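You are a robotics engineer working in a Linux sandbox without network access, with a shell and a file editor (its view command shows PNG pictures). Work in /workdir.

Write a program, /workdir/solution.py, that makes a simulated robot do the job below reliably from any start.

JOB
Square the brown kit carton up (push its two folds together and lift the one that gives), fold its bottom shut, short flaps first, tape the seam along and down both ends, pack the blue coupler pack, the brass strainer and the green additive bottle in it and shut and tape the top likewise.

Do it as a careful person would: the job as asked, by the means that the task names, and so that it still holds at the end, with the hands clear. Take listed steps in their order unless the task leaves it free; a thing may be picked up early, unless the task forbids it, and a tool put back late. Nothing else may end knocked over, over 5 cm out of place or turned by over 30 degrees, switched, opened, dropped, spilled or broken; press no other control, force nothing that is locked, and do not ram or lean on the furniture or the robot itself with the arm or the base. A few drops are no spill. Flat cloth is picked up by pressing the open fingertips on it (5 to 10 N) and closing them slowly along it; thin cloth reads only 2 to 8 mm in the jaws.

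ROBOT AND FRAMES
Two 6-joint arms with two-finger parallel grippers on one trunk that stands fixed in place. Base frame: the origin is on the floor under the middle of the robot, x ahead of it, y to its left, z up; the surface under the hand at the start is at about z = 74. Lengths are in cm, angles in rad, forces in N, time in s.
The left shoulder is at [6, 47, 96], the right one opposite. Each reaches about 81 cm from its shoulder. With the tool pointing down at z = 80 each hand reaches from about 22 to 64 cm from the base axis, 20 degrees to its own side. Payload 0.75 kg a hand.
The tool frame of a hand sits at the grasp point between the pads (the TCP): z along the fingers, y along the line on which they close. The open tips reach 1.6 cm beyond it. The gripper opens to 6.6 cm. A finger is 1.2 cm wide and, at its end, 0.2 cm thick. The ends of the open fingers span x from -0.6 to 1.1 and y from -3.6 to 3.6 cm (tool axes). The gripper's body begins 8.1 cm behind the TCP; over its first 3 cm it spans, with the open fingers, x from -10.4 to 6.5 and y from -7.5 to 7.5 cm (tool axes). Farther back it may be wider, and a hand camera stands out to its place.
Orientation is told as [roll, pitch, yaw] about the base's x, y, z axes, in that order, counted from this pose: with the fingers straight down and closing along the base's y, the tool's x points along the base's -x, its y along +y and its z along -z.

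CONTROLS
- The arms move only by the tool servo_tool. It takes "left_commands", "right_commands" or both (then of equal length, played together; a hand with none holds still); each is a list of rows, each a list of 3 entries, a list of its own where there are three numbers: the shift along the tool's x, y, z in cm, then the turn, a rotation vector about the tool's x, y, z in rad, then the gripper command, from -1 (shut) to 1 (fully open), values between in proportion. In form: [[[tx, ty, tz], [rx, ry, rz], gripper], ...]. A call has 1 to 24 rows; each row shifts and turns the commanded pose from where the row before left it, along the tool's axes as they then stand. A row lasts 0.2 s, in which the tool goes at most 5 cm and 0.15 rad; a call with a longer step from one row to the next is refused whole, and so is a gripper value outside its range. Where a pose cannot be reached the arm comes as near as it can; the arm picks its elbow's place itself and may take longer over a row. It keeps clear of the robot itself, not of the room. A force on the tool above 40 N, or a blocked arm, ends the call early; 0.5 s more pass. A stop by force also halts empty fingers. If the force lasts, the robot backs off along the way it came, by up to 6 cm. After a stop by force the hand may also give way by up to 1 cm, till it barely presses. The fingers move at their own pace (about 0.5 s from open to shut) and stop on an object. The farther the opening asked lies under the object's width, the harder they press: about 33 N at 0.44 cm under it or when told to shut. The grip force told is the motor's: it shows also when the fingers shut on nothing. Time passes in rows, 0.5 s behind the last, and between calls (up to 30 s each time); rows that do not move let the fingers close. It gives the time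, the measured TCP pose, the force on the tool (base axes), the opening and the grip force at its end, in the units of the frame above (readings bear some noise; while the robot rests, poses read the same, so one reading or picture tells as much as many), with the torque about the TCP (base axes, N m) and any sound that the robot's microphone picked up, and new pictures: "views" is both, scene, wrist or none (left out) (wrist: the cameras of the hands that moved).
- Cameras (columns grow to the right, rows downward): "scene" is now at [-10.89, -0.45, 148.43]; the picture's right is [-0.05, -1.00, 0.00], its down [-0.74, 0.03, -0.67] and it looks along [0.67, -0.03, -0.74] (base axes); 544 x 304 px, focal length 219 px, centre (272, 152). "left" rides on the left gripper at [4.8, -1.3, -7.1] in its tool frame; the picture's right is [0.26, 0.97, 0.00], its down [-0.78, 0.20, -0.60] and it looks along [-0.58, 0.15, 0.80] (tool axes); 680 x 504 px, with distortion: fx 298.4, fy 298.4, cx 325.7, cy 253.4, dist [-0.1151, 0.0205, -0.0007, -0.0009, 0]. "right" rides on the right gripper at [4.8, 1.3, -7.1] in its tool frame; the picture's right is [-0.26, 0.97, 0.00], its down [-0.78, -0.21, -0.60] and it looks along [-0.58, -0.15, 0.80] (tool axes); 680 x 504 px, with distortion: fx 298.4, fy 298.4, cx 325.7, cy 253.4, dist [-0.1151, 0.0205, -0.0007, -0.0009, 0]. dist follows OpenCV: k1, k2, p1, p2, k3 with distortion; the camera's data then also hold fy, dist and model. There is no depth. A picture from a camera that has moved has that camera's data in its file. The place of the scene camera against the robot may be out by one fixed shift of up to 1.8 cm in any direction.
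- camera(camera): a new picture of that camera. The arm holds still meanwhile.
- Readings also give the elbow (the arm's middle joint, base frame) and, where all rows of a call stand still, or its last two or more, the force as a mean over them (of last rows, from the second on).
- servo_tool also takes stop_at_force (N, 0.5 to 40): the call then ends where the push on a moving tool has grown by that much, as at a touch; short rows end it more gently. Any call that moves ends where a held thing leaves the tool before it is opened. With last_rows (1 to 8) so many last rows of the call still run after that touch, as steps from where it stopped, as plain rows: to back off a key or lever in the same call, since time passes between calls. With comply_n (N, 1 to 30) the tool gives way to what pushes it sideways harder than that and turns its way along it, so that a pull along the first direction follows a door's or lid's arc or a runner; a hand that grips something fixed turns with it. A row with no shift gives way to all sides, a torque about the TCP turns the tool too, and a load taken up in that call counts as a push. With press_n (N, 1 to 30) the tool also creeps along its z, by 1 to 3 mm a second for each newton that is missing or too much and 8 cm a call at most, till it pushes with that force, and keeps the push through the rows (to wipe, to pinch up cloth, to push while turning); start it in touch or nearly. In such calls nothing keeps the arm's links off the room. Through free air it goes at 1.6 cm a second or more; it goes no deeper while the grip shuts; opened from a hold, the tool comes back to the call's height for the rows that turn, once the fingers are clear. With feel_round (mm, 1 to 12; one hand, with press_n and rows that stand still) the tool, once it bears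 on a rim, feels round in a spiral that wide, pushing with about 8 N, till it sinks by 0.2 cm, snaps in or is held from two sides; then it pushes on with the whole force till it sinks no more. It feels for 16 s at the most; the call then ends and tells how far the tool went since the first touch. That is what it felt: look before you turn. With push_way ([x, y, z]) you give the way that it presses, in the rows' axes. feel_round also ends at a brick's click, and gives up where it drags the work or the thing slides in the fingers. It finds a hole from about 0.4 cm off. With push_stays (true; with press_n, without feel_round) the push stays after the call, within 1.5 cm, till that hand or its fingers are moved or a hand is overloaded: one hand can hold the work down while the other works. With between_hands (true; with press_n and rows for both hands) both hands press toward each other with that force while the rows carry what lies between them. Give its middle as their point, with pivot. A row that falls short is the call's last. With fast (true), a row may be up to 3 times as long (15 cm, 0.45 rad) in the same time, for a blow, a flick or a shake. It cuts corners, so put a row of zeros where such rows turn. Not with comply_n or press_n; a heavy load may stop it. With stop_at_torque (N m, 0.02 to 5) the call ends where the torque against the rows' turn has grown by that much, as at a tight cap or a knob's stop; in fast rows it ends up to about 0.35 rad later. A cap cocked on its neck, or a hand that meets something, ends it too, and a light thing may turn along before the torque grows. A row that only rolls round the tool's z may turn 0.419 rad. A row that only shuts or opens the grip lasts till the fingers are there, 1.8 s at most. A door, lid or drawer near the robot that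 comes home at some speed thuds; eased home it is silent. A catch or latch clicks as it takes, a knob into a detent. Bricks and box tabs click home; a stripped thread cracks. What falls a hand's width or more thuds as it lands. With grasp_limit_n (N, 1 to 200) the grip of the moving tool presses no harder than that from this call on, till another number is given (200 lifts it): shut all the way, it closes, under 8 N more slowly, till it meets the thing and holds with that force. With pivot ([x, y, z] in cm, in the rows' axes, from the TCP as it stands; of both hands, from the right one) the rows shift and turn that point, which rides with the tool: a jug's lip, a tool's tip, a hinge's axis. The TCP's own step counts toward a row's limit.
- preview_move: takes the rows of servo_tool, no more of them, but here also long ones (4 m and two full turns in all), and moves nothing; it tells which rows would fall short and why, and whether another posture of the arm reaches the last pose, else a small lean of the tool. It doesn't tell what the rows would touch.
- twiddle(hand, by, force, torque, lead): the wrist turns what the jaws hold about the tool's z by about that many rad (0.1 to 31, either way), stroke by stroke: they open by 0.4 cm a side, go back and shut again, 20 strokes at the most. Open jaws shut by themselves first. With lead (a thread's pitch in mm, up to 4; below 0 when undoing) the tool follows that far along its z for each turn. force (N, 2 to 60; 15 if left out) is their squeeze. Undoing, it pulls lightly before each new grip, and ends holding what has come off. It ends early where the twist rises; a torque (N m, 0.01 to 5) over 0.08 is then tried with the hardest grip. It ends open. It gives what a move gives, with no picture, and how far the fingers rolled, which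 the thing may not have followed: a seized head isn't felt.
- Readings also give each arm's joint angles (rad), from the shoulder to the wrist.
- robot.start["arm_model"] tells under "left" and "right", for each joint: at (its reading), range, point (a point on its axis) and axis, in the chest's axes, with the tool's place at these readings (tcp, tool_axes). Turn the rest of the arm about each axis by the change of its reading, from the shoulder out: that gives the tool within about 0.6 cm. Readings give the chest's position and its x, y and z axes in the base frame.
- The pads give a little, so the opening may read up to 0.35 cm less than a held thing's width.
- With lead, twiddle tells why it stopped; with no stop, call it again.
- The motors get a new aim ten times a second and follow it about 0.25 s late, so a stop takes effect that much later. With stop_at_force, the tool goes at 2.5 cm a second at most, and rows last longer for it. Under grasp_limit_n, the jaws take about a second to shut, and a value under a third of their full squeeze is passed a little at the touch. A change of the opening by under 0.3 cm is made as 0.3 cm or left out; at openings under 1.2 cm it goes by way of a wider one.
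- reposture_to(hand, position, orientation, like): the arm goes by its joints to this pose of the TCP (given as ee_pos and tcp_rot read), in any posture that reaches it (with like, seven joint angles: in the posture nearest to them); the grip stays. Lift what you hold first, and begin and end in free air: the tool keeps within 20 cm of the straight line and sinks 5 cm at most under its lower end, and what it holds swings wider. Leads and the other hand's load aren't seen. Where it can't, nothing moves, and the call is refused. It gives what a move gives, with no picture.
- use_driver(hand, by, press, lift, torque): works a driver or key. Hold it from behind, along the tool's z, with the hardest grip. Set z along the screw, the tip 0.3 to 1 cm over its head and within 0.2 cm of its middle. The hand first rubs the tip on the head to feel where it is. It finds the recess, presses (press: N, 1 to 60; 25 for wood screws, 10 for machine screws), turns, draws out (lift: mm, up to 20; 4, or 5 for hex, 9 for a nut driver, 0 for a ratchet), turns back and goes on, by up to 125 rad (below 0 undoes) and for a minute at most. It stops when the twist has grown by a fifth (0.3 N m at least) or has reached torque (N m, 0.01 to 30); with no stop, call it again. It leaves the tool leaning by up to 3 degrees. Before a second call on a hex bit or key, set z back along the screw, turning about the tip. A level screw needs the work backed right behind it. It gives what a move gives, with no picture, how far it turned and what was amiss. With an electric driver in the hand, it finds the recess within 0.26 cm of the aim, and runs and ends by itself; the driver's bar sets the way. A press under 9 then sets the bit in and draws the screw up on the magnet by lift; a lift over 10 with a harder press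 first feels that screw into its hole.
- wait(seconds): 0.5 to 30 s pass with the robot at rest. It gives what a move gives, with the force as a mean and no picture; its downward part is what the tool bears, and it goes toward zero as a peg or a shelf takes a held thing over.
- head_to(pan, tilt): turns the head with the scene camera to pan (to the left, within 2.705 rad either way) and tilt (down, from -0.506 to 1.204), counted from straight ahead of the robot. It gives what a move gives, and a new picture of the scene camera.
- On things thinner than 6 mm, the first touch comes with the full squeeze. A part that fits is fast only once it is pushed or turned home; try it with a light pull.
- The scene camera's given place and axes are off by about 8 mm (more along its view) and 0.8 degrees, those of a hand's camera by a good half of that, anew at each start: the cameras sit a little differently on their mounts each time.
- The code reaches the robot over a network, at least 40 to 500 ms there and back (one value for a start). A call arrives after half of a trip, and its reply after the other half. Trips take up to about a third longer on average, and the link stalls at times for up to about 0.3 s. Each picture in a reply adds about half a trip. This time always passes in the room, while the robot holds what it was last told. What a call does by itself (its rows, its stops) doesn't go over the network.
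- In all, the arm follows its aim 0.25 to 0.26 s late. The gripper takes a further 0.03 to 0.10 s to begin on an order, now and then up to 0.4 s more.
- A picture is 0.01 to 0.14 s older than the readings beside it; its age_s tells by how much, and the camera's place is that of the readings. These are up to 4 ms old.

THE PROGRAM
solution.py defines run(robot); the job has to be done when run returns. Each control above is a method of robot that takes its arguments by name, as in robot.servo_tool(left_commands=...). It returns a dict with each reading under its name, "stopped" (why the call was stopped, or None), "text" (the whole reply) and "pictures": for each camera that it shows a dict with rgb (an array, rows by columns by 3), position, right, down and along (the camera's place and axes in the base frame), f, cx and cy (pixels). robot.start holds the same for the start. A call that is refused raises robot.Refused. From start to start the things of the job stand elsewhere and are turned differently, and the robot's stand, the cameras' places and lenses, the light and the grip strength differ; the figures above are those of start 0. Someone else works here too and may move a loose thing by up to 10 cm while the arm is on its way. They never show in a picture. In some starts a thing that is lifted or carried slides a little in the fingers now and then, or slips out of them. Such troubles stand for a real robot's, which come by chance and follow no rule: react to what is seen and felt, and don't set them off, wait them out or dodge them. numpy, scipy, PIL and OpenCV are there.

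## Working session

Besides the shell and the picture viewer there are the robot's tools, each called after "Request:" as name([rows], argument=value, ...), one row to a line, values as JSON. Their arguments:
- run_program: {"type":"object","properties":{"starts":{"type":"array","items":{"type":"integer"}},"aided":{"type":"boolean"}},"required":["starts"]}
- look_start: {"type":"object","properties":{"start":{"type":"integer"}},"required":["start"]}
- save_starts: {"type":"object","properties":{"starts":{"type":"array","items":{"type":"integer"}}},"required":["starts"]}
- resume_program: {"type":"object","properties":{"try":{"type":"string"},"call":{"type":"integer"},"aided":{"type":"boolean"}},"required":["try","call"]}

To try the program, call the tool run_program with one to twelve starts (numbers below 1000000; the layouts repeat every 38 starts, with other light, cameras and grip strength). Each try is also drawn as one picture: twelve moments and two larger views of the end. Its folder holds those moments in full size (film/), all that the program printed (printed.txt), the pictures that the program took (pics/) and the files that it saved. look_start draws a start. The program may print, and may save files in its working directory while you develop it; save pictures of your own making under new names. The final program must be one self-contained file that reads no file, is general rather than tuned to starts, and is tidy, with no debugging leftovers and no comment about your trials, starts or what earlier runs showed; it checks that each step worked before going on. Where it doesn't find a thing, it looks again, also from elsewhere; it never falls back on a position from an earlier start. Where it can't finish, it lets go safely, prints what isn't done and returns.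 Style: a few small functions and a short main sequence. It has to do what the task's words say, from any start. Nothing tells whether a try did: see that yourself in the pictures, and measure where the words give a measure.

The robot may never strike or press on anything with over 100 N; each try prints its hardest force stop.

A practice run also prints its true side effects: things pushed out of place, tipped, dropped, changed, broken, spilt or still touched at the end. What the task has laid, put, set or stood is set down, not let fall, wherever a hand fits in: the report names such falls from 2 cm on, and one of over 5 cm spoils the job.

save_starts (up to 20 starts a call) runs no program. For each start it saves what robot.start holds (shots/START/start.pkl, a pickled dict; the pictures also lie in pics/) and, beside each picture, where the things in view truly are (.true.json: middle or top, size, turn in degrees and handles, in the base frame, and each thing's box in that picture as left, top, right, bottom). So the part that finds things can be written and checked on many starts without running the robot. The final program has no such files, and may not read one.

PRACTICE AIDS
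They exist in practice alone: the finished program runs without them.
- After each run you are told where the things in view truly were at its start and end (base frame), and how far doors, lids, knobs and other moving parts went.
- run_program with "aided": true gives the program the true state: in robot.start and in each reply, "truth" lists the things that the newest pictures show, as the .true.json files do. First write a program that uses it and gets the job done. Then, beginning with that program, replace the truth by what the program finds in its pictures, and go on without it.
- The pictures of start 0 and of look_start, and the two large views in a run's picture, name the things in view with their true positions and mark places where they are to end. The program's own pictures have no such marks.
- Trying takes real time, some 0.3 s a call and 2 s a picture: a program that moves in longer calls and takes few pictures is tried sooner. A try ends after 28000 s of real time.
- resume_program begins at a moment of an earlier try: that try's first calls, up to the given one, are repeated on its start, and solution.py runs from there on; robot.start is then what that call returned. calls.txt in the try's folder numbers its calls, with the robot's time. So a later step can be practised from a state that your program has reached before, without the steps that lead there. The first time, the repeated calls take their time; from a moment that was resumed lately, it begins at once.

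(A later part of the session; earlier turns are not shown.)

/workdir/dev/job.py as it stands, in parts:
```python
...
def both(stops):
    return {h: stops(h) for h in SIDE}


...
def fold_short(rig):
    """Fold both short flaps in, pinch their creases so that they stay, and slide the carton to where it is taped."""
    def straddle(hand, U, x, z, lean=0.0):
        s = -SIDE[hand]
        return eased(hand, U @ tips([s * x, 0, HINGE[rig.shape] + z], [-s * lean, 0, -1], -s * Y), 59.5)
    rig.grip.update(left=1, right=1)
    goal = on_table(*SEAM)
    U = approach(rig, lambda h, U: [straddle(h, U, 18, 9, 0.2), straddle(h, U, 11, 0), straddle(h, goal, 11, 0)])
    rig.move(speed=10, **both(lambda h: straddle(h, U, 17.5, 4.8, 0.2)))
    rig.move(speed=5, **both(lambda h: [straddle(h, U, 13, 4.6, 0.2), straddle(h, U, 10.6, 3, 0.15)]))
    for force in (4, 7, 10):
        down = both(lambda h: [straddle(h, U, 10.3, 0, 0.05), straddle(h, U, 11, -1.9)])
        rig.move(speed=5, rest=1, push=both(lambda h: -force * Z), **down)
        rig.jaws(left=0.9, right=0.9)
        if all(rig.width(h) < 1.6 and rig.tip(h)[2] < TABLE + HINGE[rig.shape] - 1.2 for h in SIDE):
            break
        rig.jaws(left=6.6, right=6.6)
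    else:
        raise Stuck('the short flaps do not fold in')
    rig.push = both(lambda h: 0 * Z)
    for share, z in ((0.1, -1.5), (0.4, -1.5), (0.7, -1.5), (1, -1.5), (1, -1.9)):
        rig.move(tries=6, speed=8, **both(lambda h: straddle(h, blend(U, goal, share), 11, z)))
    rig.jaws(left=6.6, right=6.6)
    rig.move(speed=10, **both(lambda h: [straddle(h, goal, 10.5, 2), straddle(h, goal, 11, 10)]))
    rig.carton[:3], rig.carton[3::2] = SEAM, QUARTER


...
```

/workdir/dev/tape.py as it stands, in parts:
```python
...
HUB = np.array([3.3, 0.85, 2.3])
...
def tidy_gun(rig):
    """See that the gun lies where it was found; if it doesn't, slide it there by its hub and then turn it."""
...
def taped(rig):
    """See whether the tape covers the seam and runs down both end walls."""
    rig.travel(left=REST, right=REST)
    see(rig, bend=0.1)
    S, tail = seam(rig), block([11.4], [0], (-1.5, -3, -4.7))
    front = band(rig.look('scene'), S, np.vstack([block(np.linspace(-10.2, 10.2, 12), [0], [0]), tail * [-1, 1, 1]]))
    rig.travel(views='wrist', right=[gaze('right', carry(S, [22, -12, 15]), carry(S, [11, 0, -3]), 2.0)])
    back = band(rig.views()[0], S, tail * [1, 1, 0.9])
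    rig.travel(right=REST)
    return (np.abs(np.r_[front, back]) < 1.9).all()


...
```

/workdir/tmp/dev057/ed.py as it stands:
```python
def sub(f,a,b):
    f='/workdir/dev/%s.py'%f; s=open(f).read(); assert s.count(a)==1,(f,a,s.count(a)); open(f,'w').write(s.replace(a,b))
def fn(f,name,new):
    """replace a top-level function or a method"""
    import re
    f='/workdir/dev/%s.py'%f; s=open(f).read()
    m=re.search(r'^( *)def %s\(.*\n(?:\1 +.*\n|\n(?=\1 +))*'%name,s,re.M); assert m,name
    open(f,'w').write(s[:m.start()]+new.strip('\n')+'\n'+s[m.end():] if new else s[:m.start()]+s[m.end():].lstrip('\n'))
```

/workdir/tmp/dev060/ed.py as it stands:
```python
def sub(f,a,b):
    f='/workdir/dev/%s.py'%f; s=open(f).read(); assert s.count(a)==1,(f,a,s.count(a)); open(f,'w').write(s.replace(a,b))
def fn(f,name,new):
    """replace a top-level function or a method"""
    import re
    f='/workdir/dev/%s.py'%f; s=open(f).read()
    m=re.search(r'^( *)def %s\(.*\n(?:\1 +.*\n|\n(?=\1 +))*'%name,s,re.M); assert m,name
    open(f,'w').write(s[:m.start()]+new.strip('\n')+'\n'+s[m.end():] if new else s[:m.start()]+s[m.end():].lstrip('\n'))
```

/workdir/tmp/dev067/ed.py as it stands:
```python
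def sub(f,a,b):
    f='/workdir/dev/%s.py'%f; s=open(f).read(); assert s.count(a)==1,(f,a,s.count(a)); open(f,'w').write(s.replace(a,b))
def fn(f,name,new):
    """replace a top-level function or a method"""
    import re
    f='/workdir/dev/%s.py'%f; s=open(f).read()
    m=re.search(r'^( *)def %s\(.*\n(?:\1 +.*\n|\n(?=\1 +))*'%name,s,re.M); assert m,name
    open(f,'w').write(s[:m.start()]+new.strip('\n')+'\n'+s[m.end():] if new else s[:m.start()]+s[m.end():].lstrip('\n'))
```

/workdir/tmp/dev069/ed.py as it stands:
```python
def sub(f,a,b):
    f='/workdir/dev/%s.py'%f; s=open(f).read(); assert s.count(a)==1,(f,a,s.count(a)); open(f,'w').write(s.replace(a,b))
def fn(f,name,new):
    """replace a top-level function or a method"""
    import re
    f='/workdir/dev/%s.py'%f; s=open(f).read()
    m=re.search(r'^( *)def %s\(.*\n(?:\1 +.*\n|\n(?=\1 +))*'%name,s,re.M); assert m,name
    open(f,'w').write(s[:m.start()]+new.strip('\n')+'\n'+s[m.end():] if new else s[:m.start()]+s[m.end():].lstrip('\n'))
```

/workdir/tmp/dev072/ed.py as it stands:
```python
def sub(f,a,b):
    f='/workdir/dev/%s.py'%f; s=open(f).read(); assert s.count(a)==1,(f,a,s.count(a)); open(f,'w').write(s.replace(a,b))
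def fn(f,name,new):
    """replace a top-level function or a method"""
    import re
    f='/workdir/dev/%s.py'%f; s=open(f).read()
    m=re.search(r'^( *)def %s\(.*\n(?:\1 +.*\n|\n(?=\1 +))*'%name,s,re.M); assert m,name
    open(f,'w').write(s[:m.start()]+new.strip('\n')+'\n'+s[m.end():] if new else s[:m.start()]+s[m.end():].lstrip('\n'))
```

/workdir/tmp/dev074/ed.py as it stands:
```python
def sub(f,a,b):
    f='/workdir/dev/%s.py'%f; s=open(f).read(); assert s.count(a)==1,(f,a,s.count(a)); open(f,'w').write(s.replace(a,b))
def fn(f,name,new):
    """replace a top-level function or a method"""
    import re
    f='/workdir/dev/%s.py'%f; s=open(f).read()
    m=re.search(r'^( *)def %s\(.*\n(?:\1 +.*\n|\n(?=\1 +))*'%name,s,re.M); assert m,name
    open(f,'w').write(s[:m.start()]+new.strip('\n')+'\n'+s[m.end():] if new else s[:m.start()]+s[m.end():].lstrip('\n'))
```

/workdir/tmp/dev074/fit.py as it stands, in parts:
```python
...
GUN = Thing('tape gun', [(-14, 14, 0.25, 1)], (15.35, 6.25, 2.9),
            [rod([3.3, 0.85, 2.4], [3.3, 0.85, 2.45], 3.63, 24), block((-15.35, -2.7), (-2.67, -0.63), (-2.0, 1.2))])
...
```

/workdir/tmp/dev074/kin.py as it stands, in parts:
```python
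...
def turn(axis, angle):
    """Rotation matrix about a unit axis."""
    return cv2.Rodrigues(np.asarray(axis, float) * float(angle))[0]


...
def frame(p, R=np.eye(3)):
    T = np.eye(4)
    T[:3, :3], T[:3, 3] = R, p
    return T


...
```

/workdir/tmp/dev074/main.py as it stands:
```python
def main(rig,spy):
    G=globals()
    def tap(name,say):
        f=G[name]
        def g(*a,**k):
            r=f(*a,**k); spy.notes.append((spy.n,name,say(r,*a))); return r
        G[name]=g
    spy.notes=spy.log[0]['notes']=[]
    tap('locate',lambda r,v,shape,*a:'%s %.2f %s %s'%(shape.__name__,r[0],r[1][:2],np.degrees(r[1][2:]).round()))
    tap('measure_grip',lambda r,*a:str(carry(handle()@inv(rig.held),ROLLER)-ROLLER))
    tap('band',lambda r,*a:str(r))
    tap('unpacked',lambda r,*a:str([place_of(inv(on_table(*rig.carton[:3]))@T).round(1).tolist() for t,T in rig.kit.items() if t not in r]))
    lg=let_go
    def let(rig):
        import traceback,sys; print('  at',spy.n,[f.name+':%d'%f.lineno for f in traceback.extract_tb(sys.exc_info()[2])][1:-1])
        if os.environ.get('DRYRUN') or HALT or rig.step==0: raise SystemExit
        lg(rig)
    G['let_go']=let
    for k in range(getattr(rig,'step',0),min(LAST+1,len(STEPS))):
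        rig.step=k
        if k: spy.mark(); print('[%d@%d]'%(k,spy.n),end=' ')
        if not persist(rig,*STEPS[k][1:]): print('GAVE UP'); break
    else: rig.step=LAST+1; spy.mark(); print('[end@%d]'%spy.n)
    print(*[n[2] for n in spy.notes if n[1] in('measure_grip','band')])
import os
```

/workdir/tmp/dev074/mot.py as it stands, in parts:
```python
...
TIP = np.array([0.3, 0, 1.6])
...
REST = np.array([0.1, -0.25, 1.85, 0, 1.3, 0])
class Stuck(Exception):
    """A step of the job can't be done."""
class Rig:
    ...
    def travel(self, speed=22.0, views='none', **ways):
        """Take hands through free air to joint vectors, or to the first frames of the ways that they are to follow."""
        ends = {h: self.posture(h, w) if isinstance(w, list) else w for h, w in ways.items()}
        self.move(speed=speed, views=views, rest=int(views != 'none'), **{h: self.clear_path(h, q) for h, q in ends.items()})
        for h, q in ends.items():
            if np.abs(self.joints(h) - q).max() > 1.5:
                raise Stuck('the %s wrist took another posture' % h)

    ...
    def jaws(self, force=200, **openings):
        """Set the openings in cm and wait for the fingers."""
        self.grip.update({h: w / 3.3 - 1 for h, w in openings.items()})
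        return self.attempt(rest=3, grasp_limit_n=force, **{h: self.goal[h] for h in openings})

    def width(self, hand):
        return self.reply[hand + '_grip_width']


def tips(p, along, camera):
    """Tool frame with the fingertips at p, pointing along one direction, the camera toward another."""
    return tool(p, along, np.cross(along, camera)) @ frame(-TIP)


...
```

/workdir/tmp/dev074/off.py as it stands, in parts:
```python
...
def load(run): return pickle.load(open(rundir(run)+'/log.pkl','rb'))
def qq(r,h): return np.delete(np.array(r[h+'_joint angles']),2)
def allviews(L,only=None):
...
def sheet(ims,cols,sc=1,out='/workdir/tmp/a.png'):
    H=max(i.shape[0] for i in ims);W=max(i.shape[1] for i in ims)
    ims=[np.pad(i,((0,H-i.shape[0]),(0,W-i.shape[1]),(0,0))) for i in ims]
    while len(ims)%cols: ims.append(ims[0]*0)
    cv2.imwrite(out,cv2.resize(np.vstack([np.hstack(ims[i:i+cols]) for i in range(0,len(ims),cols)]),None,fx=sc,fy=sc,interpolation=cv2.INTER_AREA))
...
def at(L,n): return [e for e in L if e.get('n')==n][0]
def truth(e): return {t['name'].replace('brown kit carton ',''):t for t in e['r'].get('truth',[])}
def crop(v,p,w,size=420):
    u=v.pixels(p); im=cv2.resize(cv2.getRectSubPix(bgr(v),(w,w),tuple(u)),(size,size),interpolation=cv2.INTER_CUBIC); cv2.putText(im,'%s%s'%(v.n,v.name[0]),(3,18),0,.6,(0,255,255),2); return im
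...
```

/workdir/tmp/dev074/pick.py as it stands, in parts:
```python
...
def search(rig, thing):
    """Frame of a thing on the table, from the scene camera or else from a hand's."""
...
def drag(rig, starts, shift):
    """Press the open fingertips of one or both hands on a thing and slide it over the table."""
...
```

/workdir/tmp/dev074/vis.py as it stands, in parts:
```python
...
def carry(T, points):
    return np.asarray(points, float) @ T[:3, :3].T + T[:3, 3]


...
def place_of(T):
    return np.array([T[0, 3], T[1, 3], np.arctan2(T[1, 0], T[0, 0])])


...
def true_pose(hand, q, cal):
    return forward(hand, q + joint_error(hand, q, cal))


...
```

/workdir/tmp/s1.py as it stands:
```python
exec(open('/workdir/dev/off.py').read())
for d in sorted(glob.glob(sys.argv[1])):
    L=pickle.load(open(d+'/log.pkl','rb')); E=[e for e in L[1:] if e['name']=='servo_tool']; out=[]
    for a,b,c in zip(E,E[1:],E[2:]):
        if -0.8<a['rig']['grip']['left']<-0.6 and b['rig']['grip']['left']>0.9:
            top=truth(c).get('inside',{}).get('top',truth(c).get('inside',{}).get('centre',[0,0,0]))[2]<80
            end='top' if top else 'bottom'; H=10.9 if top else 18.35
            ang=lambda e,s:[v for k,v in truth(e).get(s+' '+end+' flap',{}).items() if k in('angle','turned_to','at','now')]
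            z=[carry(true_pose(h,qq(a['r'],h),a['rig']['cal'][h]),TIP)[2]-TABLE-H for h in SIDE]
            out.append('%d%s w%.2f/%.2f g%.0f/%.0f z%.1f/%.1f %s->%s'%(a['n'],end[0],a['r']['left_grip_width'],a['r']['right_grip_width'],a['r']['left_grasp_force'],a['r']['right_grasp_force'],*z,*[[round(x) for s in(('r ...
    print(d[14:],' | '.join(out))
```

```bash
cd /workdir && python3 - <<'E'
exec(open('/workdir/dev/off.py').read())
print(truth(at(load('74.70'),345))['left top flap'])
E
sed -i "s/if k in('angle','turned_to','at','now')/if k in('angle','turned_to','at','now','joint','pos','value','turned')/" tmp/s1.py; python3 tmp/s1.py 'runs/07[234]*' 2>&1 | tail -20
```

```text
{'name': 'brown kit carton left top flap', 'centre': [44.2, -9.3, 84.0], 'handles': [[41.6, -8.0, 83.2]], 'moves': 'turns', 'axis': [-0.44, -0.9, 0.0], 'pivot': [47.5, -10.9, 84.9], 'now': 104.4, 'shut_open': [90.0, 0.0]}
39 136b w1.01/0.89 g4/6 z-2.0/-2.0 [162, 162]->[96, 98] | 324t w0.87/0.97 g5/5 z-1.7/-2.1 [167, 162]->[100, 97]
52 308b w1.04/0.86 g4/4 z-1.5/-1.5 [160, 166]->[96, 101] | 488t w0.99/0.99 g5/5 z-1.7/-2.1 [162, 163]->[95, 99]
54 137b w0.93/0.99 g4/5 z-1.9/-1.9 [155, 161]->[104, 105] | 330t w1.01/0.93 g7/6 z-1.7/-1.5 [145, 157]->[88, 95]
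58 134b w0.86/1.01 g5/4 z-1.9/-1.6 [166, 162]->[100, 96] | 315t w0.97/0.94 g4/4 z-1.9/-2.2 [164, 165]->[97, 99]
59 125b w0.99/1.03 g4/4 z-1.6/-1.8 [164, 162]->[99, 96] | 301t w0.99/0.91 g5/4 z-1.8/-1.8 [163, 163]->[96, 94]
61 128b w0.99/0.93 g4/4 z-1.5/-1.5 [160, 164]->[96, 96] | 315t w0.96/0.93 g5/3 z-1.5/-1.4 [162, 157]->[95, 98]
62 137b w1.00/0.96 g4/3 z-2.2/-1.0 [163, 148]->[110, 111] | 340t w0.93/1.00 g6/5 z-1.8/-1.4 [164, 154]->[97, 100]
64 143b w0.97/0.95 g5/3 z-1.5/-1.2 [156, 150]->[109, 110] | 328t w0.87/1.01 g5/4 z-1.7/-2.3 [168, 166]->[101, 99]
66 139b w1.13/0.94 g7/6 z-1.5/-1.3 [136, 153]->[80, 92] | 171t w0.96/1.06 g1/5 z5.8/5.6 [0]->[0] | 358t w1.09/1.02 g8/5 z-1.7/-2.3 [148, 161]->[89, 95]
67 157b w0.88/0.93 g4/4 z-1.5/-1.6 [164, 163]->[99, 97] | 354t w0.98/1.11 g4/4 z-1.8/-1.2 [163, 154]->[99, 97]
69 126b w1.02/1.02 g5/4 z-1.9/-1.9 [162, 162]->[96, 96] | 303t w0.99/0.99 g4/5 z-2.1/-1.8 [164, 158]->[98, 93]
90 149b w1.35/0.86 g2/4 z-1.7/-1.8 [155, 162]->[95, 96]
128 143b w0.98/0.94 g5/3 z-2.0/-1.6 [162, 164]->[98, 97] | 325t w1.02/1.01 g5/6 z-1.7/-1.6 [164, 158]->[99, 95]
70 133b w1.03/1.03 g4/5 z-1.6/-1.5 [161, 161]->[94, 97] | 334t w1.06/1.29 g3/11 z-1.8/-0.6 [158, 106]->[114, 124] | 344t w1.03/1.10 g6/7 z-1.7/-1.2 [156, 138]->[96, 82] | 373t w0.99/0.93 g5/4 z-1.9/-2.5 [161, 165]->[96, 98]
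71 141b w0.95/1.00 g5/4 z-2.0/-1.7 [164, 163]->[98, 97] | 327t w1.00/0.93 g6/4 z-1.8/-2.4 [162, 167]->[96, 101]
72 138b w0.99/1.02 g4/5 z-2.0/-1.7 [161, 157]->[96, 93] | 345t w1.02/0.96 g5/3 z-1.4/-1.6 [159, 158]->[94, 154] | 370t w0.99/0.96 g2/4 z-0.7/-1.8 [132, 160]->[99, 103]
74 135b w0.96/0.88 g5/5 z-1.5/-1.6 [152, 164]->[90, 99] | 307t w1.18/0.98 g8/14 z-1.9/-0.9 [151, 142]->[127, 116] | 328t w0.94/0.74 g5/5 z-1.8/-1.5 [164, 167]->[97, 99]
75 136b w1.02/0.99 g6/4 z-1.6/-1.6 [159, 162]->[96, 98] | 312t w0.99/1.02 g6/4 z-1.8/-2.4 [160, 163]->[97, 97]
```

```bash
cd /workdir && cat > tmp/e.py <<'E'
exec(open('/workdir/dev/ed.py').read())
sub('job','''11, z)))
    rig.jaws(left=6.6, right=6.6)
''','''11, z)))
    rig.jaws(**both(lambda h: 0.9 if rig.width(h) < 1.06 else 0.58))
    rig.jaws(left=6.6, right=6.6)
''')
E
python3 tmp/e.py; sed -n '395,407p' runs/074_start70/calls.txt | cut -c1-70; NODRY=1 ./mk -r 74.70 404 main
```

```text
395 765.7 s reposture_to
396 766.5 s reposture_to
397 767.2 s reposture_to
398 768.0 s reposture_to
399 769.3 s servo_tool
400 770.9 s servo_tool
401 772.6 s servo_tool
402 774.3 s servo_tool
403 777.7 s servo_tool
404 777.8 s camera
405 780.6 s servo_tool
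406 780.7 s camera
407 781.5 s reposture_to
resume runs/074_start70 404
```

```bash
cd /workdir && FIX='see(rig,*[(upright,a) for a in FORMS[upright]],bend=.2)' NODRY=1 ./mk -r 74.70 403 main
```

```text
resume runs/074_start70 403
```

Request:
resume_program(try="074_start70", call=403, aided=true)

```text
start 70: the program ran to its end; ended at 1005 s after 128 calls; force stops 0; side effects: none; picture: runs/075_start70/film.png
truly, at the start (base frame, cm): brown kit carton middle [50.9, -14.1, 74.2], turned -82.0 degrees; blue coupler pack middle [46.1, 26.0, 75.7], turned 34.0 degrees; brown kit carton inside top [46.0, -14.8, 81.8], turned -82.0 degrees; brass strainer middle [35.5, 15.4, 75.2], turned 37.0 degrees; green additive bottle middle [45.7, 10.3, 77.9], turned -160.0 degrees; brown kit carton left bottom flap middle [41.6, -11.8, 74.8], turned to 0.0 degrees (shut 90.0, open 0.0); brown kit carton front bottom flap middle [41.6, -15.4, 74.2], turned to 0.0 degrees (shut 90.0, open 0.0); brown kit carton left wall middle [50.5, -10.6, 74.8], turned to 2.0 degrees (shut 90.0, open 0.0); brown kit carton back bottom flap middle [43.7, -30.2, 75.1], turned to 0.0 degrees (shut 90.0, open 0.0); brown kit carton left top flap middle [59.4, -9.4, 74.8], turned to 0.0 degrees (shut 90.0, open 0.0); brown kit carton front top flap middle [60.2, -12.8, 74.2], turned to 0.0 degrees (shut 90.0, open 0.0)
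truly, at the end (base frame, cm): brown kit carton middle [33.6, -11.3, 79.7], turned 150.0 degrees; blue coupler pack middle [40.9, -7.2, 76.4], turned 60.0 degrees; brown kit carton inside top [37.4, -4.7, 74.8], turned 150.0 degrees; brass strainer middle [32.3, -5.7, 75.8], turned -26.0 degrees; green additive bottle middle [37.2, -1.3, 78.2], turned -121.0 degrees; red tape gun middle [47.3, -54.2, 76.9], turned 6.0 degrees; brown kit carton front top flap middle [35.5, -8.0, 85.3], turned to 90.3 degrees (shut 90.0, open 0.0); brown kit carton left top flap middle [43.5, -8.4, 84.4], turned to 97.4 degrees (shut 90.0, open 0.0); brown kit carton left wall middle [46.8, -10.1, 79.7], turned to 87.4 degrees (shut 90.0, open 0.0)
truly, parts that move: brown kit carton left bottom flap turns from 90 (shut) to 0 (open) degrees: 0 at the start, -0.1 to 166.5 on the way, 89.7 at the end; brown kit carton front bottom flap turns from 90 (shut) to 0 (open) degrees: 0 at the start, 0 to 90.5 on the way, 90 at the end; brown kit carton left wall turns from 90 (shut) to 0 (open) degrees: 2 at the start, 2 to 135 on the way, 87.4 at the end; brown kit carton back bottom flap turns from 90 (shut) to 0 (open) degrees: 0 at the start, 0 to 90.6 on the way, 90 at the end; brown kit carton left top flap turns from 90 (shut) to 0 (open) degrees: 0 at the start, 0 to 164.8 on the way, 97.4 at the end; brown kit carton front top flap turns from 90 (shut) to 0 (open) degrees: 0 at the start, -95.9 to 90.5 on the way, 90.3 at the end; brown kit carton back wall turns from 90 (shut) to 0 (open) degrees: 178 at the start, 45 to 178 on the way, 92.6 at the end; brown kit carton back top flap turns from 90 (shut) to 0 (open) degrees: 0 at the start, -95.1 to 90.5 on the way, 90.4 at the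 end
[8@405] Trouble: the tape gun is not back in its place.
  at 445 ['shut:1552']
[end@531]
[-0.21  0.   -3.86] [ 0.    0.    0.    0.    0.    0.    0.    0.    0.    0.    0.   -0.25  0.    0.    0.  ] [0.5  0.5  0.25]
```

```bash
cd /workdir; python3 - <<'E'
exec(open('/workdir/dev/off.py').read())
L=load('75.70'); cal=[e['rig']['cal'] for e in L if e.get('rig')][-1]; h='right'
for e in L[1:]:
    if e['n']<462 and e['name']=='servo_tool':
        P=true_pose(h,qq(e['r'],h),cal[h]); g=truth(e).get('red tape gun',{})
        if P[2,3]<84: print(e['n'],carry(P,TIP+3.4*Y).round(1),carry(P,TIP-3.4*Y).round(1),'F',e['r'][h+'_wrist_force'],g.get('centre'),g.get('yaw'),g.get('tilt'))
V=allviews(L,range(405,440)); V=[v for v in V if v.name=='scene']
sheet([crop(v,[55,-40,76],130,300) for v in V[:5]],5)
E
```

```text
409 [ 66.2 -23.1  80.8] [ 66.2 -29.9  80.2] F [-5.0, -1.4, 0.9] [65.9, -30.8, 76.9] 84.0 0
410 [ 66.  -23.3  79.9] [ 66.1 -30.1  79.4] F [3.4, 2.0, 17.7] [65.9, -30.8, 76.9] 84.0 0
411 [ 50.5 -48.5  79.4] [ 50.6 -55.3  79.3] F [6.2, 1.9, 7.1] [50.3, -55.9, 76.9] 84.0 0
412 [ 50.6 -49.1  80.1] [ 50.6 -55.9  80.1] F [-0.6, 0.2, -2.8] [50.2, -56.0, 76.9] 85.0 0
417 [ 48.  -49.8  79.9] [ 52.3 -55.   79.9] F [1.0, 0.1, 1.8] [50.2, -56.0, 76.9] 85.0 0
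418 [ 48.  -49.9  79.4] [ 52.3 -55.1  79.4] F [-2.1, -0.4, 21.1] [50.2, -56.0, 76.9] 85.0 0
419 [ 52.7 -49.6  79.3] [ 48.3 -54.8  79.3] F [-5.4, 2.6, 11.5] [48.8, -56.2, 76.9] 62.0 0
420 [ 52.8 -49.8  80.2] [ 48.5 -55.   80.2] F [0.0, 0.4, -2.4] [48.8, -56.2, 76.9] 62.0 0
425 [ 48.5 -49.5  79.9] [ 51.8 -55.4  79.9] F [2.0, 0.4, 1.8] [48.8, -56.2, 76.9] 62.0 0
426 [ 48.5 -49.5  79.4] [ 51.7 -55.4  79.4] F [-1.5, 0.5, 16.8] [48.8, -56.2, 76.9] 62.0 0
427 [ 52.3 -49.7  79.4] [ 49.2 -55.7  79.4] F [-3.3, -1.1, 12.8] [47.0, -55.8, 76.9] 53.0 0
428 [ 52.3 -49.6  80.1] [ 49.  -55.6  80.1] F [0.4, 0.4, -2.7] [47.0, -55.8, 76.9] 53.0 0
433 [ 47.8 -49.1  79.9] [ 50.6 -55.3  79.9] F [0.9, 0.7, 1.4] [47.0, -55.8, 76.9] 53.0 0
434 [ 47.7 -49.1  79.4] [ 50.5 -55.3  79.4] F [-1.3, -0.4, 20.9] [47.0, -55.8, 76.9] 53.0 0
435 [ 52.1 -49.6  79.4] [ 49.4 -55.8  79.4] F [-1.0, 0.0, 9.4] [46.7, -55.7, 76.9] 43.0 0
436 [ 52.  -49.6  80.1] [ 49.2 -55.8  80.1] F [0.8, -0.1, -2.2] [46.7, -55.7, 76.9] 43.0 0
441 [ 48.1 -49.3  79.9] [ 50.4 -55.7  79.9] F [0.3, -0.3, 2.0] [46.7, -55.7, 76.9] 43.0 0
442 [ 48.1 -49.3  79.4] [ 50.3 -55.7  79.4] F [-3.8, -0.7, 22.1] [46.7, -55.7, 76.9] 43.0 0
443 [ 51.7 -49.2  79.4] [ 49.5 -55.7  79.4] F [-8.2, 0.6, 12.7] [46.4, -55.2, 76.9] 32.0 0
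444 [ 51.9 -49.2  80.2] [ 49.6 -55.6  80.2] F [0.0, 0.4, -2.3] [46.4, -55.2, 76.9] 32.0 0
457 [ 48.8 -49.1  79.9] [ 50.4 -55.7  79.9] F [0.8, -0.3, 1.4] [46.4, -55.2, 76.9] 32.0 0
458 [ 48.6 -49.   79.3] [ 50.2 -55.6  79.3] F [-3.6, -0.8, 20.1] [46.4, -55.2, 76.9] 32.0 0
459 [ 51.4 -49.   79.4] [ 49.9 -55.7  79.4] F [-7.8, 2.0, 13.1] [46.6, -54.5, 76.9] 17.0 0
460 [ 51.5 -49.   80.2] [ 49.9 -55.6  80.2] F [0.5, 0.2, -2.6] [46.6, -54.5, 76.9] 17.0 0
```

View /workdir/tmp/a.png

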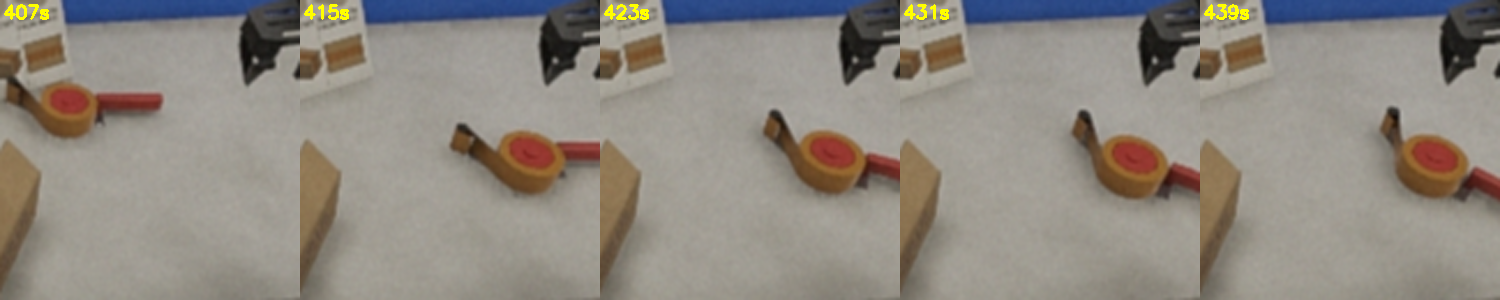

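```bash
cd /workdir && cat > tmp/e.py <<'E'
exec(open('/workdir/dev/ed.py').read())
fn('tape','tidy_gun','''def tidy_gun(rig):
    """See that the gun lies where it was found; if not, slide it there by its hub and swing its handle round."""
    for _ in range(9):
        rig.travel(left=REST, right=REST)
        G = search(rig, GUN)
        hub, way, yaw = carry(G, HUB), carry(rig.home - G, HUB), place_of(inv(G) @ rig.home)[2]
        if np.linalg.norm(way) > (3 if abs(yaw) < 0.25 else 8):
            drag(rig, {'right': tips(hub, -Z, -X)}, frame(way))
        elif abs(yaw) >= 0.25:
            swing = frame(hub, turn(Z, np.sign(yaw) * min(abs(yaw) + 0.15, 1))) @ frame(-hub)
            drag(rig, {'right': G @ tips([-10, -1.65, -0.5], -Z, -np.copysign(X, G[0, 0]))}, swing)
        else:
            return
    raise Stuck('the tape gun is not back in its place')
''')
E
python3 tmp/e.py; FIX='see(rig,*[(upright,a) for a in FORMS[upright]],bend=.2)' NODRY=1 ./mk -r 74.70 403 main
```

```text
resume runs/074_start70 403
```

Request:
resume_program(try="074_start70", call=403, aided=true)

```text
start 70: the program ran to its end; ended at 969 s after 101 calls; force stops 0; side effects: none; picture: runs/076_start70/film.png
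truly, at the start (base frame, cm): brown kit carton middle [50.9, -14.1, 74.2], turned -82.0 degrees; blue coupler pack middle [46.1, 26.0, 75.7], turned 34.0 degrees; brown kit carton inside top [46.0, -14.8, 81.8], turned -82.0 degrees; brass strainer middle [35.5, 15.4, 75.2], turned 37.0 degrees; green additive bottle middle [45.7, 10.3, 77.9], turned -160.0 degrees; brown kit carton left bottom flap middle [41.6, -11.8, 74.8], turned to 0.0 degrees (shut 90.0, open 0.0); brown kit carton front bottom flap middle [41.6, -15.4, 74.2], turned to 0.0 degrees (shut 90.0, open 0.0); brown kit carton left wall middle [50.5, -10.6, 74.8], turned to 2.0 degrees (shut 90.0, open 0.0); brown kit carton back bottom flap middle [43.7, -30.2, 75.1], turned to 0.0 degrees (shut 90.0, open 0.0); brown kit carton left top flap middle [59.4, -9.4, 74.8], turned to 0.0 degrees (shut 90.0, open 0.0); brown kit carton front top flap middle [60.2, -12.8, 74.2], turned to 0.0 degrees (shut 90.0, open 0.0)
truly, at the end (base frame, cm): brown kit carton middle [33.6, -11.4, 79.7], turned 150.0 degrees; red tape gun middle [47.4, -54.0, 76.9], turned 5.0 degrees; brown kit carton front top flap middle [35.6, -8.1, 85.3], turned to 90.3 degrees (shut 90.0, open 0.0); brown kit carton left top flap middle [43.5, -8.4, 84.4], turned to 97.4 degrees (shut 90.0, open 0.0); brown kit carton left wall middle [46.9, -10.2, 79.7], turned to 87.5 degrees (shut 90.0, open 0.0)
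truly, parts that move: brown kit carton left bottom flap turns from 90 (shut) to 0 (open) degrees: 0 at the start, 0 to 89.7 on the way, 89.7 at the end; brown kit carton front bottom flap turns from 90 (shut) to 0 (open) degrees: 0 at the start, 0 to 0 on the way, 0 at the end; brown kit carton left wall turns from 90 (shut) to 0 (open) degrees: 2 at the start, 2 to 87.5 on the way, 87.5 at the end; brown kit carton back bottom flap turns from 90 (shut) to 0 (open) degrees: 0 at the start, 0 to 0 on the way, 0 at the end; brown kit carton left top flap turns from 90 (shut) to 0 (open) degrees: 0 at the start, 0 to 97.4 on the way, 97.4 at the end; brown kit carton front top flap turns from 90 (shut) to 0 (open) degrees: 0 at the start, 0 to 90.5 on the way, 90.3 at the end; brown kit carton back top flap turns from 90 (shut) to 0 (open) degrees: 50 at the start, 50 to 90.5 on the way, 90.4 at the end; brown kit carton back wall turns from 90 (shut) to 0 (open) degrees: 92.5 at the start, 92.5 to 92.5 on the way, 92.5 at the end
[8@405] [end@504]
[-0.13  0.   -3.39] [ 0.    0.    0.    0.    0.    0.    0.    0.    0.    0.    0.   -0.25  0.25  0.25  0.  ] [0.5  0.25 0.25]
```

```bash
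cd /workdir; grep -n "STOP" dev/dbg.py | cut -c1-240
```

```text
15:            if r.get('stopped'): print('  STOP',s.n,r['stopped'][11:].split(';')[0])
```

```bash
cd /workdir && sed -i "15s/if r.get('stopped'):/if r.get('stopped') and 'held thing' not in r['stopped']:/" dev/dbg.py && python3 - <<'E'
s=open('/workdir/dev/main.py').read()
s=s.replace("""    print(*[n[2] for n in spy.notes if n[1] in('measure_grip','band')])""","""    print('band',*[n[2] for n in spy.notes if n[1]=='band'])""").replace("tap('band',lambda r,*a:str(r))","tap('band',lambda r,*a:str(r) if np.isnan(r).any() else str(np.abs(r).max()))")
open('/workdir/dev/main.py','w').write(s)
exec(open('/workdir/dev/ed.py').read())
sub('tape','(np.abs(np.r_[front, back]) < 1.9).all()','(np.abs(front) < 1.9).all() and (np.abs(back) < 2.8).all()')
E
./mk main
```

```text
(no output)
```

Request:
run_program(starts=[76,77,78,79,80,81,82,83,84,85,86,87], aided=true)

```text
start 76: the program ran to its end; ended at 985 s after 424 calls; force stops 1, the hardest at 40 N; side effects: none; picture: runs/077_start76/film.png
truly, at the start (base frame, cm): brown kit carton middle [38.8, -14.6, 74.2], turned -91.0 degrees; blue coupler pack middle [55.1, 21.7, 75.7], turned 148.0 degrees; brown kit carton inside top [33.9, -14.5, 81.8], turned -91.0 degrees; brass strainer middle [31.5, 16.9, 75.2], turned -129.0 degrees; green additive bottle middle [44.5, 13.0, 77.9], turned 0.0 degrees; brown kit carton left bottom flap middle [29.9, -10.9, 74.8], turned to 0.0 degrees (shut 90.0, open 0.0); brown kit carton left wall middle [38.9, -11.1, 74.8], turned to 2.0 degrees (shut 90.0, open 0.0); brown kit carton front bottom flap middle [29.5, -14.4, 74.2], turned to 0.0 degrees (shut 90.0, open 0.0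); brown kit carton left top flap middle [47.9, -11.3, 74.8], turned to 0.0 degrees (shut 90.0, open 0.0); brown kit carton back bottom flap middle [29.2, -29.4, 75.1], turned to 0.0 degrees (shut 90.0, open 0.0); brown kit carton back wall middle [38.6, -29.6, 75.1], turned to 178.0 degrees (shut 90.0, open 0.0); brown kit carton front top flap middle [48.2, -14.8, 74.2], turned to 0.0 degrees (shut 90.0, open 0.0); brown kit carton back top flap middle [47.9, -29.8, 75.1], turned to 0.0 degrees (shut 90.0, open 0.0)
truly, at the end (base frame, cm): brown kit carton middle [35.0, -12.2, 79.7], turned 152.0 degrees; blue coupler pack middle [41.8, -8.6, 76.4], turned 63.0 degrees; brown kit carton inside top [38.7, -5.5, 74.8], turned 152.0 degrees; brass strainer middle [33.2, -6.3, 75.8], turned 150.0 degrees; green additive bottle middle [37.9, -2.3, 78.2], turned 64.0 degrees; red tape gun middle [46.6, -54.3, 76.9], turned 6.0 degrees; brown kit carton front top flap middle [36.9, -8.9, 85.3], turned to 90.5 degrees (shut 90.0, open 0.0); brown kit carton left top flap middle [44.9, -9.0, 84.3], turned to 99.6 degrees (shut 90.0, open 0.0); brown kit carton left wall middle [48.3, -10.6, 79.7], turned to 87.4 degrees (shut 90.0, open 0.0)
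truly, parts that move: brown kit carton left bottom flap turns from 90 (shut) to 0 (open) degrees: 0 at the start, 0 to 164.7 on the way, 89.7 at the end; brown kit carton left wall turns from 90 (shut) to 0 (open) degrees: 2 at the start, 2 to 135 on the way, 87.4 at the end; brown kit carton front bottom flap turns from 90 (shut) to 0 (open) degrees: 0 at the start, 0 to 90.5 on the way, 90 at the end; brown kit carton left top flap turns from 90 (shut) to 0 (open) degrees: 0 at the start, 0 to 169.1 on the way, 99.6 at the end; brown kit carton back bottom flap turns from 90 (shut) to 0 (open) degrees: 0 at the start, 0 to 90.5 on the way, 90 at the end; brown kit carton back wall turns from 90 (shut) to 0 (open) degrees: 178 at the start, 45 to 178 on the way, 92.6 at the end; brown kit carton front top flap turns from 90 (shut) to 0 (open) degrees: 0 at the start, -101.4 to 90.6 on the way, 90.5 at the end; brown kit carton back top flap turns from 90 (shut) to 0 (open) degrees: 0 at the start, -99.1 to 90.5 on the way, 90.5 at the end
[1@11] [2@66]   STOP 91 row 3 (right hand): the force on the tool passed its limit at 40 N (the readings are from after the stop)
Trouble: an arm was stopped on its way.
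  at 93 ['square_up:1134', 'raise_walls:1117']
[3@137] [4@154] [5@239] [6@257] [7@266] [8@339] [end@424]
band 0.25 0.5 0.25 0.5

start 77: the program ran to its end; ended at 821 s after 373 calls; force stops 0; side effects: none; picture: runs/077_start77/film.png
truly, at the start (base frame, cm): brown kit carton middle [46.5, -10.3, 74.2], turned -77.0 degrees; blue coupler pack middle [36.0, 28.2, 75.7], turned -98.0 degrees; brown kit carton inside top [41.7, -11.5, 81.8], turned -77.0 degrees; brass strainer middle [37.2, 15.6, 75.2], turned -108.0 degrees; green additive bottle middle [52.7, 14.4, 77.9], turned 85.0 degrees; brown kit carton front bottom flap middle [37.4, -12.5, 74.2], turned to 0.0 degrees (shut 90.0, open 0.0); brown kit carton left bottom flap middle [36.9, -9.0, 74.8], turned to 0.0 degrees (shut 90.0, open 0.0); brown kit carton back bottom flap middle [40.8, -27.1, 75.1], turned to 0.0 degrees (shut 90.0, open 0.0); brown kit carton left wall middle [45.7, -6.9, 74.8], turned to 2.0 degrees (shut 90.0, open 0.0); brown kit carton back wall middle [50.0, -24.9, 75.1], turned to 178.0 degrees (shut 90.0, open 0.0); brown kit carton left top flap middle [54.4, -4.8, 74.8], turned to 0.0 degrees (shut 90.0, open 0.0); brown kit carton front top flap middle [55.6, -8.2, 74.2], turned to 0.0 degrees (shut 90.0, open 0.0); brown kit carton back top flap middle [59.1, -22.7, 75.1], turned to 0.0 degrees (shut 90.0, open 0.0); red tape gun middle [41.4, -48.8, 76.9], turned 5.0 degrees; leaflet middle [74.4, -14.7, 87.3], turned -88.0 degrees
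truly, at the end (base frame, cm): brown kit carton middle [34.9, -11.9, 79.7], turned 153.0 degrees; blue coupler pack middle [41.1, -8.6, 76.4], turned -113.0 degrees; brown kit carton inside top [38.4, -5.1, 74.8], turned 153.0 degrees; brass strainer middle [32.5, -6.1, 75.8], turned 153.0 degrees; green additive bottle middle [37.8, -1.9, 78.4], turned -114.0 degrees; red tape gun middle [42.9, -48.9, 76.9], turned 7.0 degrees; brown kit carton front top flap middle [36.6, -8.5, 85.3], turned to 90.5 degrees (shut 90.0, open 0.0); brown kit carton left top flap middle [44.7, -8.5, 84.4], turned to 98.4 degrees (shut 90.0, open 0.0); brown kit carton left wall middle [48.1, -10.1, 79.7], turned to 87.8 degrees (shut 90.0, open 0.0)
truly, parts that move: brown kit carton front bottom flap turns from 90 (shut) to 0 (open) degrees: 0 at the start, 0 to 90.5 on the way, 90 at the end; brown kit carton left bottom flap turns from 90 (shut) to 0 (open) degrees: 0 at the start, 0 to 172 on the way, 89.7 at the end; brown kit carton back bottom flap turns from 90 (shut) to 0 (open) degrees: 0 at the start, 0 to 90.5 on the way, 90 at the end; brown kit carton left wall turns from 90 (shut) to 0 (open) degrees: 2 at the start, 2 to 135 on the way, 87.8 at the end; brown kit carton back wall turns from 90 (shut) to 0 (open) degrees: 178 at the start, 45 to 178 on the way, 92.2 at the end; brown kit carton left top flap turns from 90 (shut) to 0 (open) degrees: 0 at the start, 0 to 164.9 on the way, 98.4 at the end; brown kit carton front top flap turns from 90 (shut) to 0 (open) degrees: 0 at the start, -96.8 to 90.6 on the way, 90.5 at the end; brown kit carton back top flap turns from 90 (shut) to 0 (open) degrees: 0 at the start, -95.4 to 90.6 on the way, 90.5 at the end
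[1@11] [2@60] [3@95] [4@112] [5@198] [6@216] [7@225] [8@291] [end@373]
band 0.25 0.0 0.25 0.0

start 78: the program ran to its end; ended at 846 s after 403 calls; force stops 0; side effects: none; picture: runs/077_start78/film.png
truly, at the start (base frame, cm): brown kit carton middle [44.3, -7.4, 74.2], turned -65.0 degrees; blue coupler pack middle [35.1, 26.2, 75.7], turned -92.0 degrees; brown kit carton inside top [39.8, -9.5, 81.8], turned -65.0 degrees; brass strainer middle [43.2, 18.4, 75.2], turned 28.0 degrees; green additive bottle middle [54.5, 10.9, 77.9], turned 151.0 degrees; brown kit carton left bottom flap middle [34.7, -7.9, 74.8], turned to 0.0 degrees (shut 90.0, open 0.0); brown kit carton front bottom flap middle [35.8, -11.3, 74.2], turned to 0.0 degrees (shut 90.0, open 0.0); brown kit carton left wall middle [42.8, -4.2, 74.8], turned to 2.0 degrees (shut 90.0, open 0.0); brown kit carton back bottom flap middle [42.0, -24.9, 75.1], turned to 0.0 degrees (shut 90.0, open 0.0); brown kit carton back wall middle [50.5, -21.0, 75.1], turned to 178.0 degrees (shut 90.0, open 0.0); brown kit carton left top flap middle [51.0, -0.5, 74.8], turned to 0.0 degrees (shut 90.0, open 0.0); brown kit carton front top flap middle [52.8, -3.5, 74.2], turned to 0.0 degrees (shut 90.0, open 0.0); brown kit carton back top flap middle [59.1, -17.1, 75.1], turned to 0.0 degrees (shut 90.0, open 0.0); red tape gun middle [46.4, -43.8, 76.9], turned 5.0 degrees
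truly, at the end (base frame, cm): brown kit carton middle [34.7, -12.6, 79.7], turned 152.0 degrees; blue coupler pack middle [41.9, -9.0, 76.4], turned -116.0 degrees; brown kit carton inside top [38.3, -5.8, 74.8], turned 152.0 degrees; brass strainer middle [33.5, -6.6, 75.8], turned -27.0 degrees; green additive bottle middle [38.4, -2.2, 78.2], turned 66.0 degrees; red tape gun middle [46.7, -44.0, 76.9], turned 6.0 degrees; brown kit carton front top flap middle [36.5, -9.2, 85.3], turned to 90.5 degrees (shut 90.0, open 0.0); brown kit carton left top flap middle [44.5, -9.3, 84.3], turned to 98.6 degrees (shut 90.0, open 0.0); brown kit carton left wall middle [47.9, -11.0, 79.7], turned to 87.4 degrees (shut 90.0, open 0.0)
truly, parts that move: brown kit carton left bottom flap turns from 90 (shut) to 0 (open) degrees: 0 at the start, 0 to 162.3 on the way, 89.7 at the end; brown kit carton front bottom flap turns from 90 (shut) to 0 (open) degrees: 0 at the start, 0 to 90.4 on the way, 90 at the end; brown kit carton left wall turns from 90 (shut) to 0 (open) degrees: 2 at the start, 2 to 135 on the way, 87.4 at the end; brown kit carton back bottom flap turns from 90 (shut) to 0 (open) degrees: 0 at the start, 0 to 90.5 on the way, 90 at the end; brown kit carton back wall turns from 90 (shut) to 0 (open) degrees: 178 at the start, 45 to 178 on the way, 92.6 at the end; brown kit carton left top flap turns from 90 (shut) to 0 (open) degrees: 0 at the start, 0 to 169.2 on the way, 98.6 at the end; brown kit carton front top flap turns from 90 (shut) to 0 (open) degrees: 0 at the start, -102.3 to 90.5 on the way, 90.5 at the end; brown kit carton back top flap turns from 90 (shut) to 0 (open) degrees: 0 at the start, -93.5 to 90.4 on the way, 90.4 at the end
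[1@11] [2@62] [3@106] [4@123] [5@208] [6@226] [7@235] [8@304] [end@403]
band 0.25 0.25 0.25 0.25

start 79: the program ran to its end; ended at 949 s after 378 calls; force stops 0; side effects: none; picture: runs/077_start79/film.png
truly, at the start (base frame, cm): brown kit carton middle [46.1, -12.1, 74.2], turned -84.0 degrees; blue coupler pack middle [63.1, 7.6, 75.7], turned 50.0 degrees; brown kit carton inside top [41.1, -12.6, 81.8], turned -84.0 degrees; brass strainer middle [46.7, 13.8, 75.2], turned -69.0 degrees; green additive bottle middle [30.9, 22.1, 77.9], turned 95.0 degrees; brown kit carton left bottom flap middle [36.8, -9.5, 74.8], turned to 0.0 degrees (shut 90.0, open 0.0); brown kit carton left wall middle [45.7, -8.6, 74.8], turned to 2.0 degrees (shut 90.0, open 0.0); brown kit carton front bottom flap middle [36.7, -13.0, 74.2], turned to 0.0 degrees (shut 90.0, open 0.0); brown kit carton left top flap middle [54.7, -7.7, 74.8], turned to 0.0 degrees (shut 90.0, open 0.0); brown kit carton back bottom flap middle [38.3, -28.0, 75.1], turned to 0.0 degrees (shut 90.0, open 0.0); brown kit carton front top flap middle [55.4, -11.1, 74.2], turned to 0.0 degrees (shut 90.0, open 0.0); brown kit carton back wall middle [47.6, -27.0, 75.1], turned to 178.0 degrees (shut 90.0, open 0.0)
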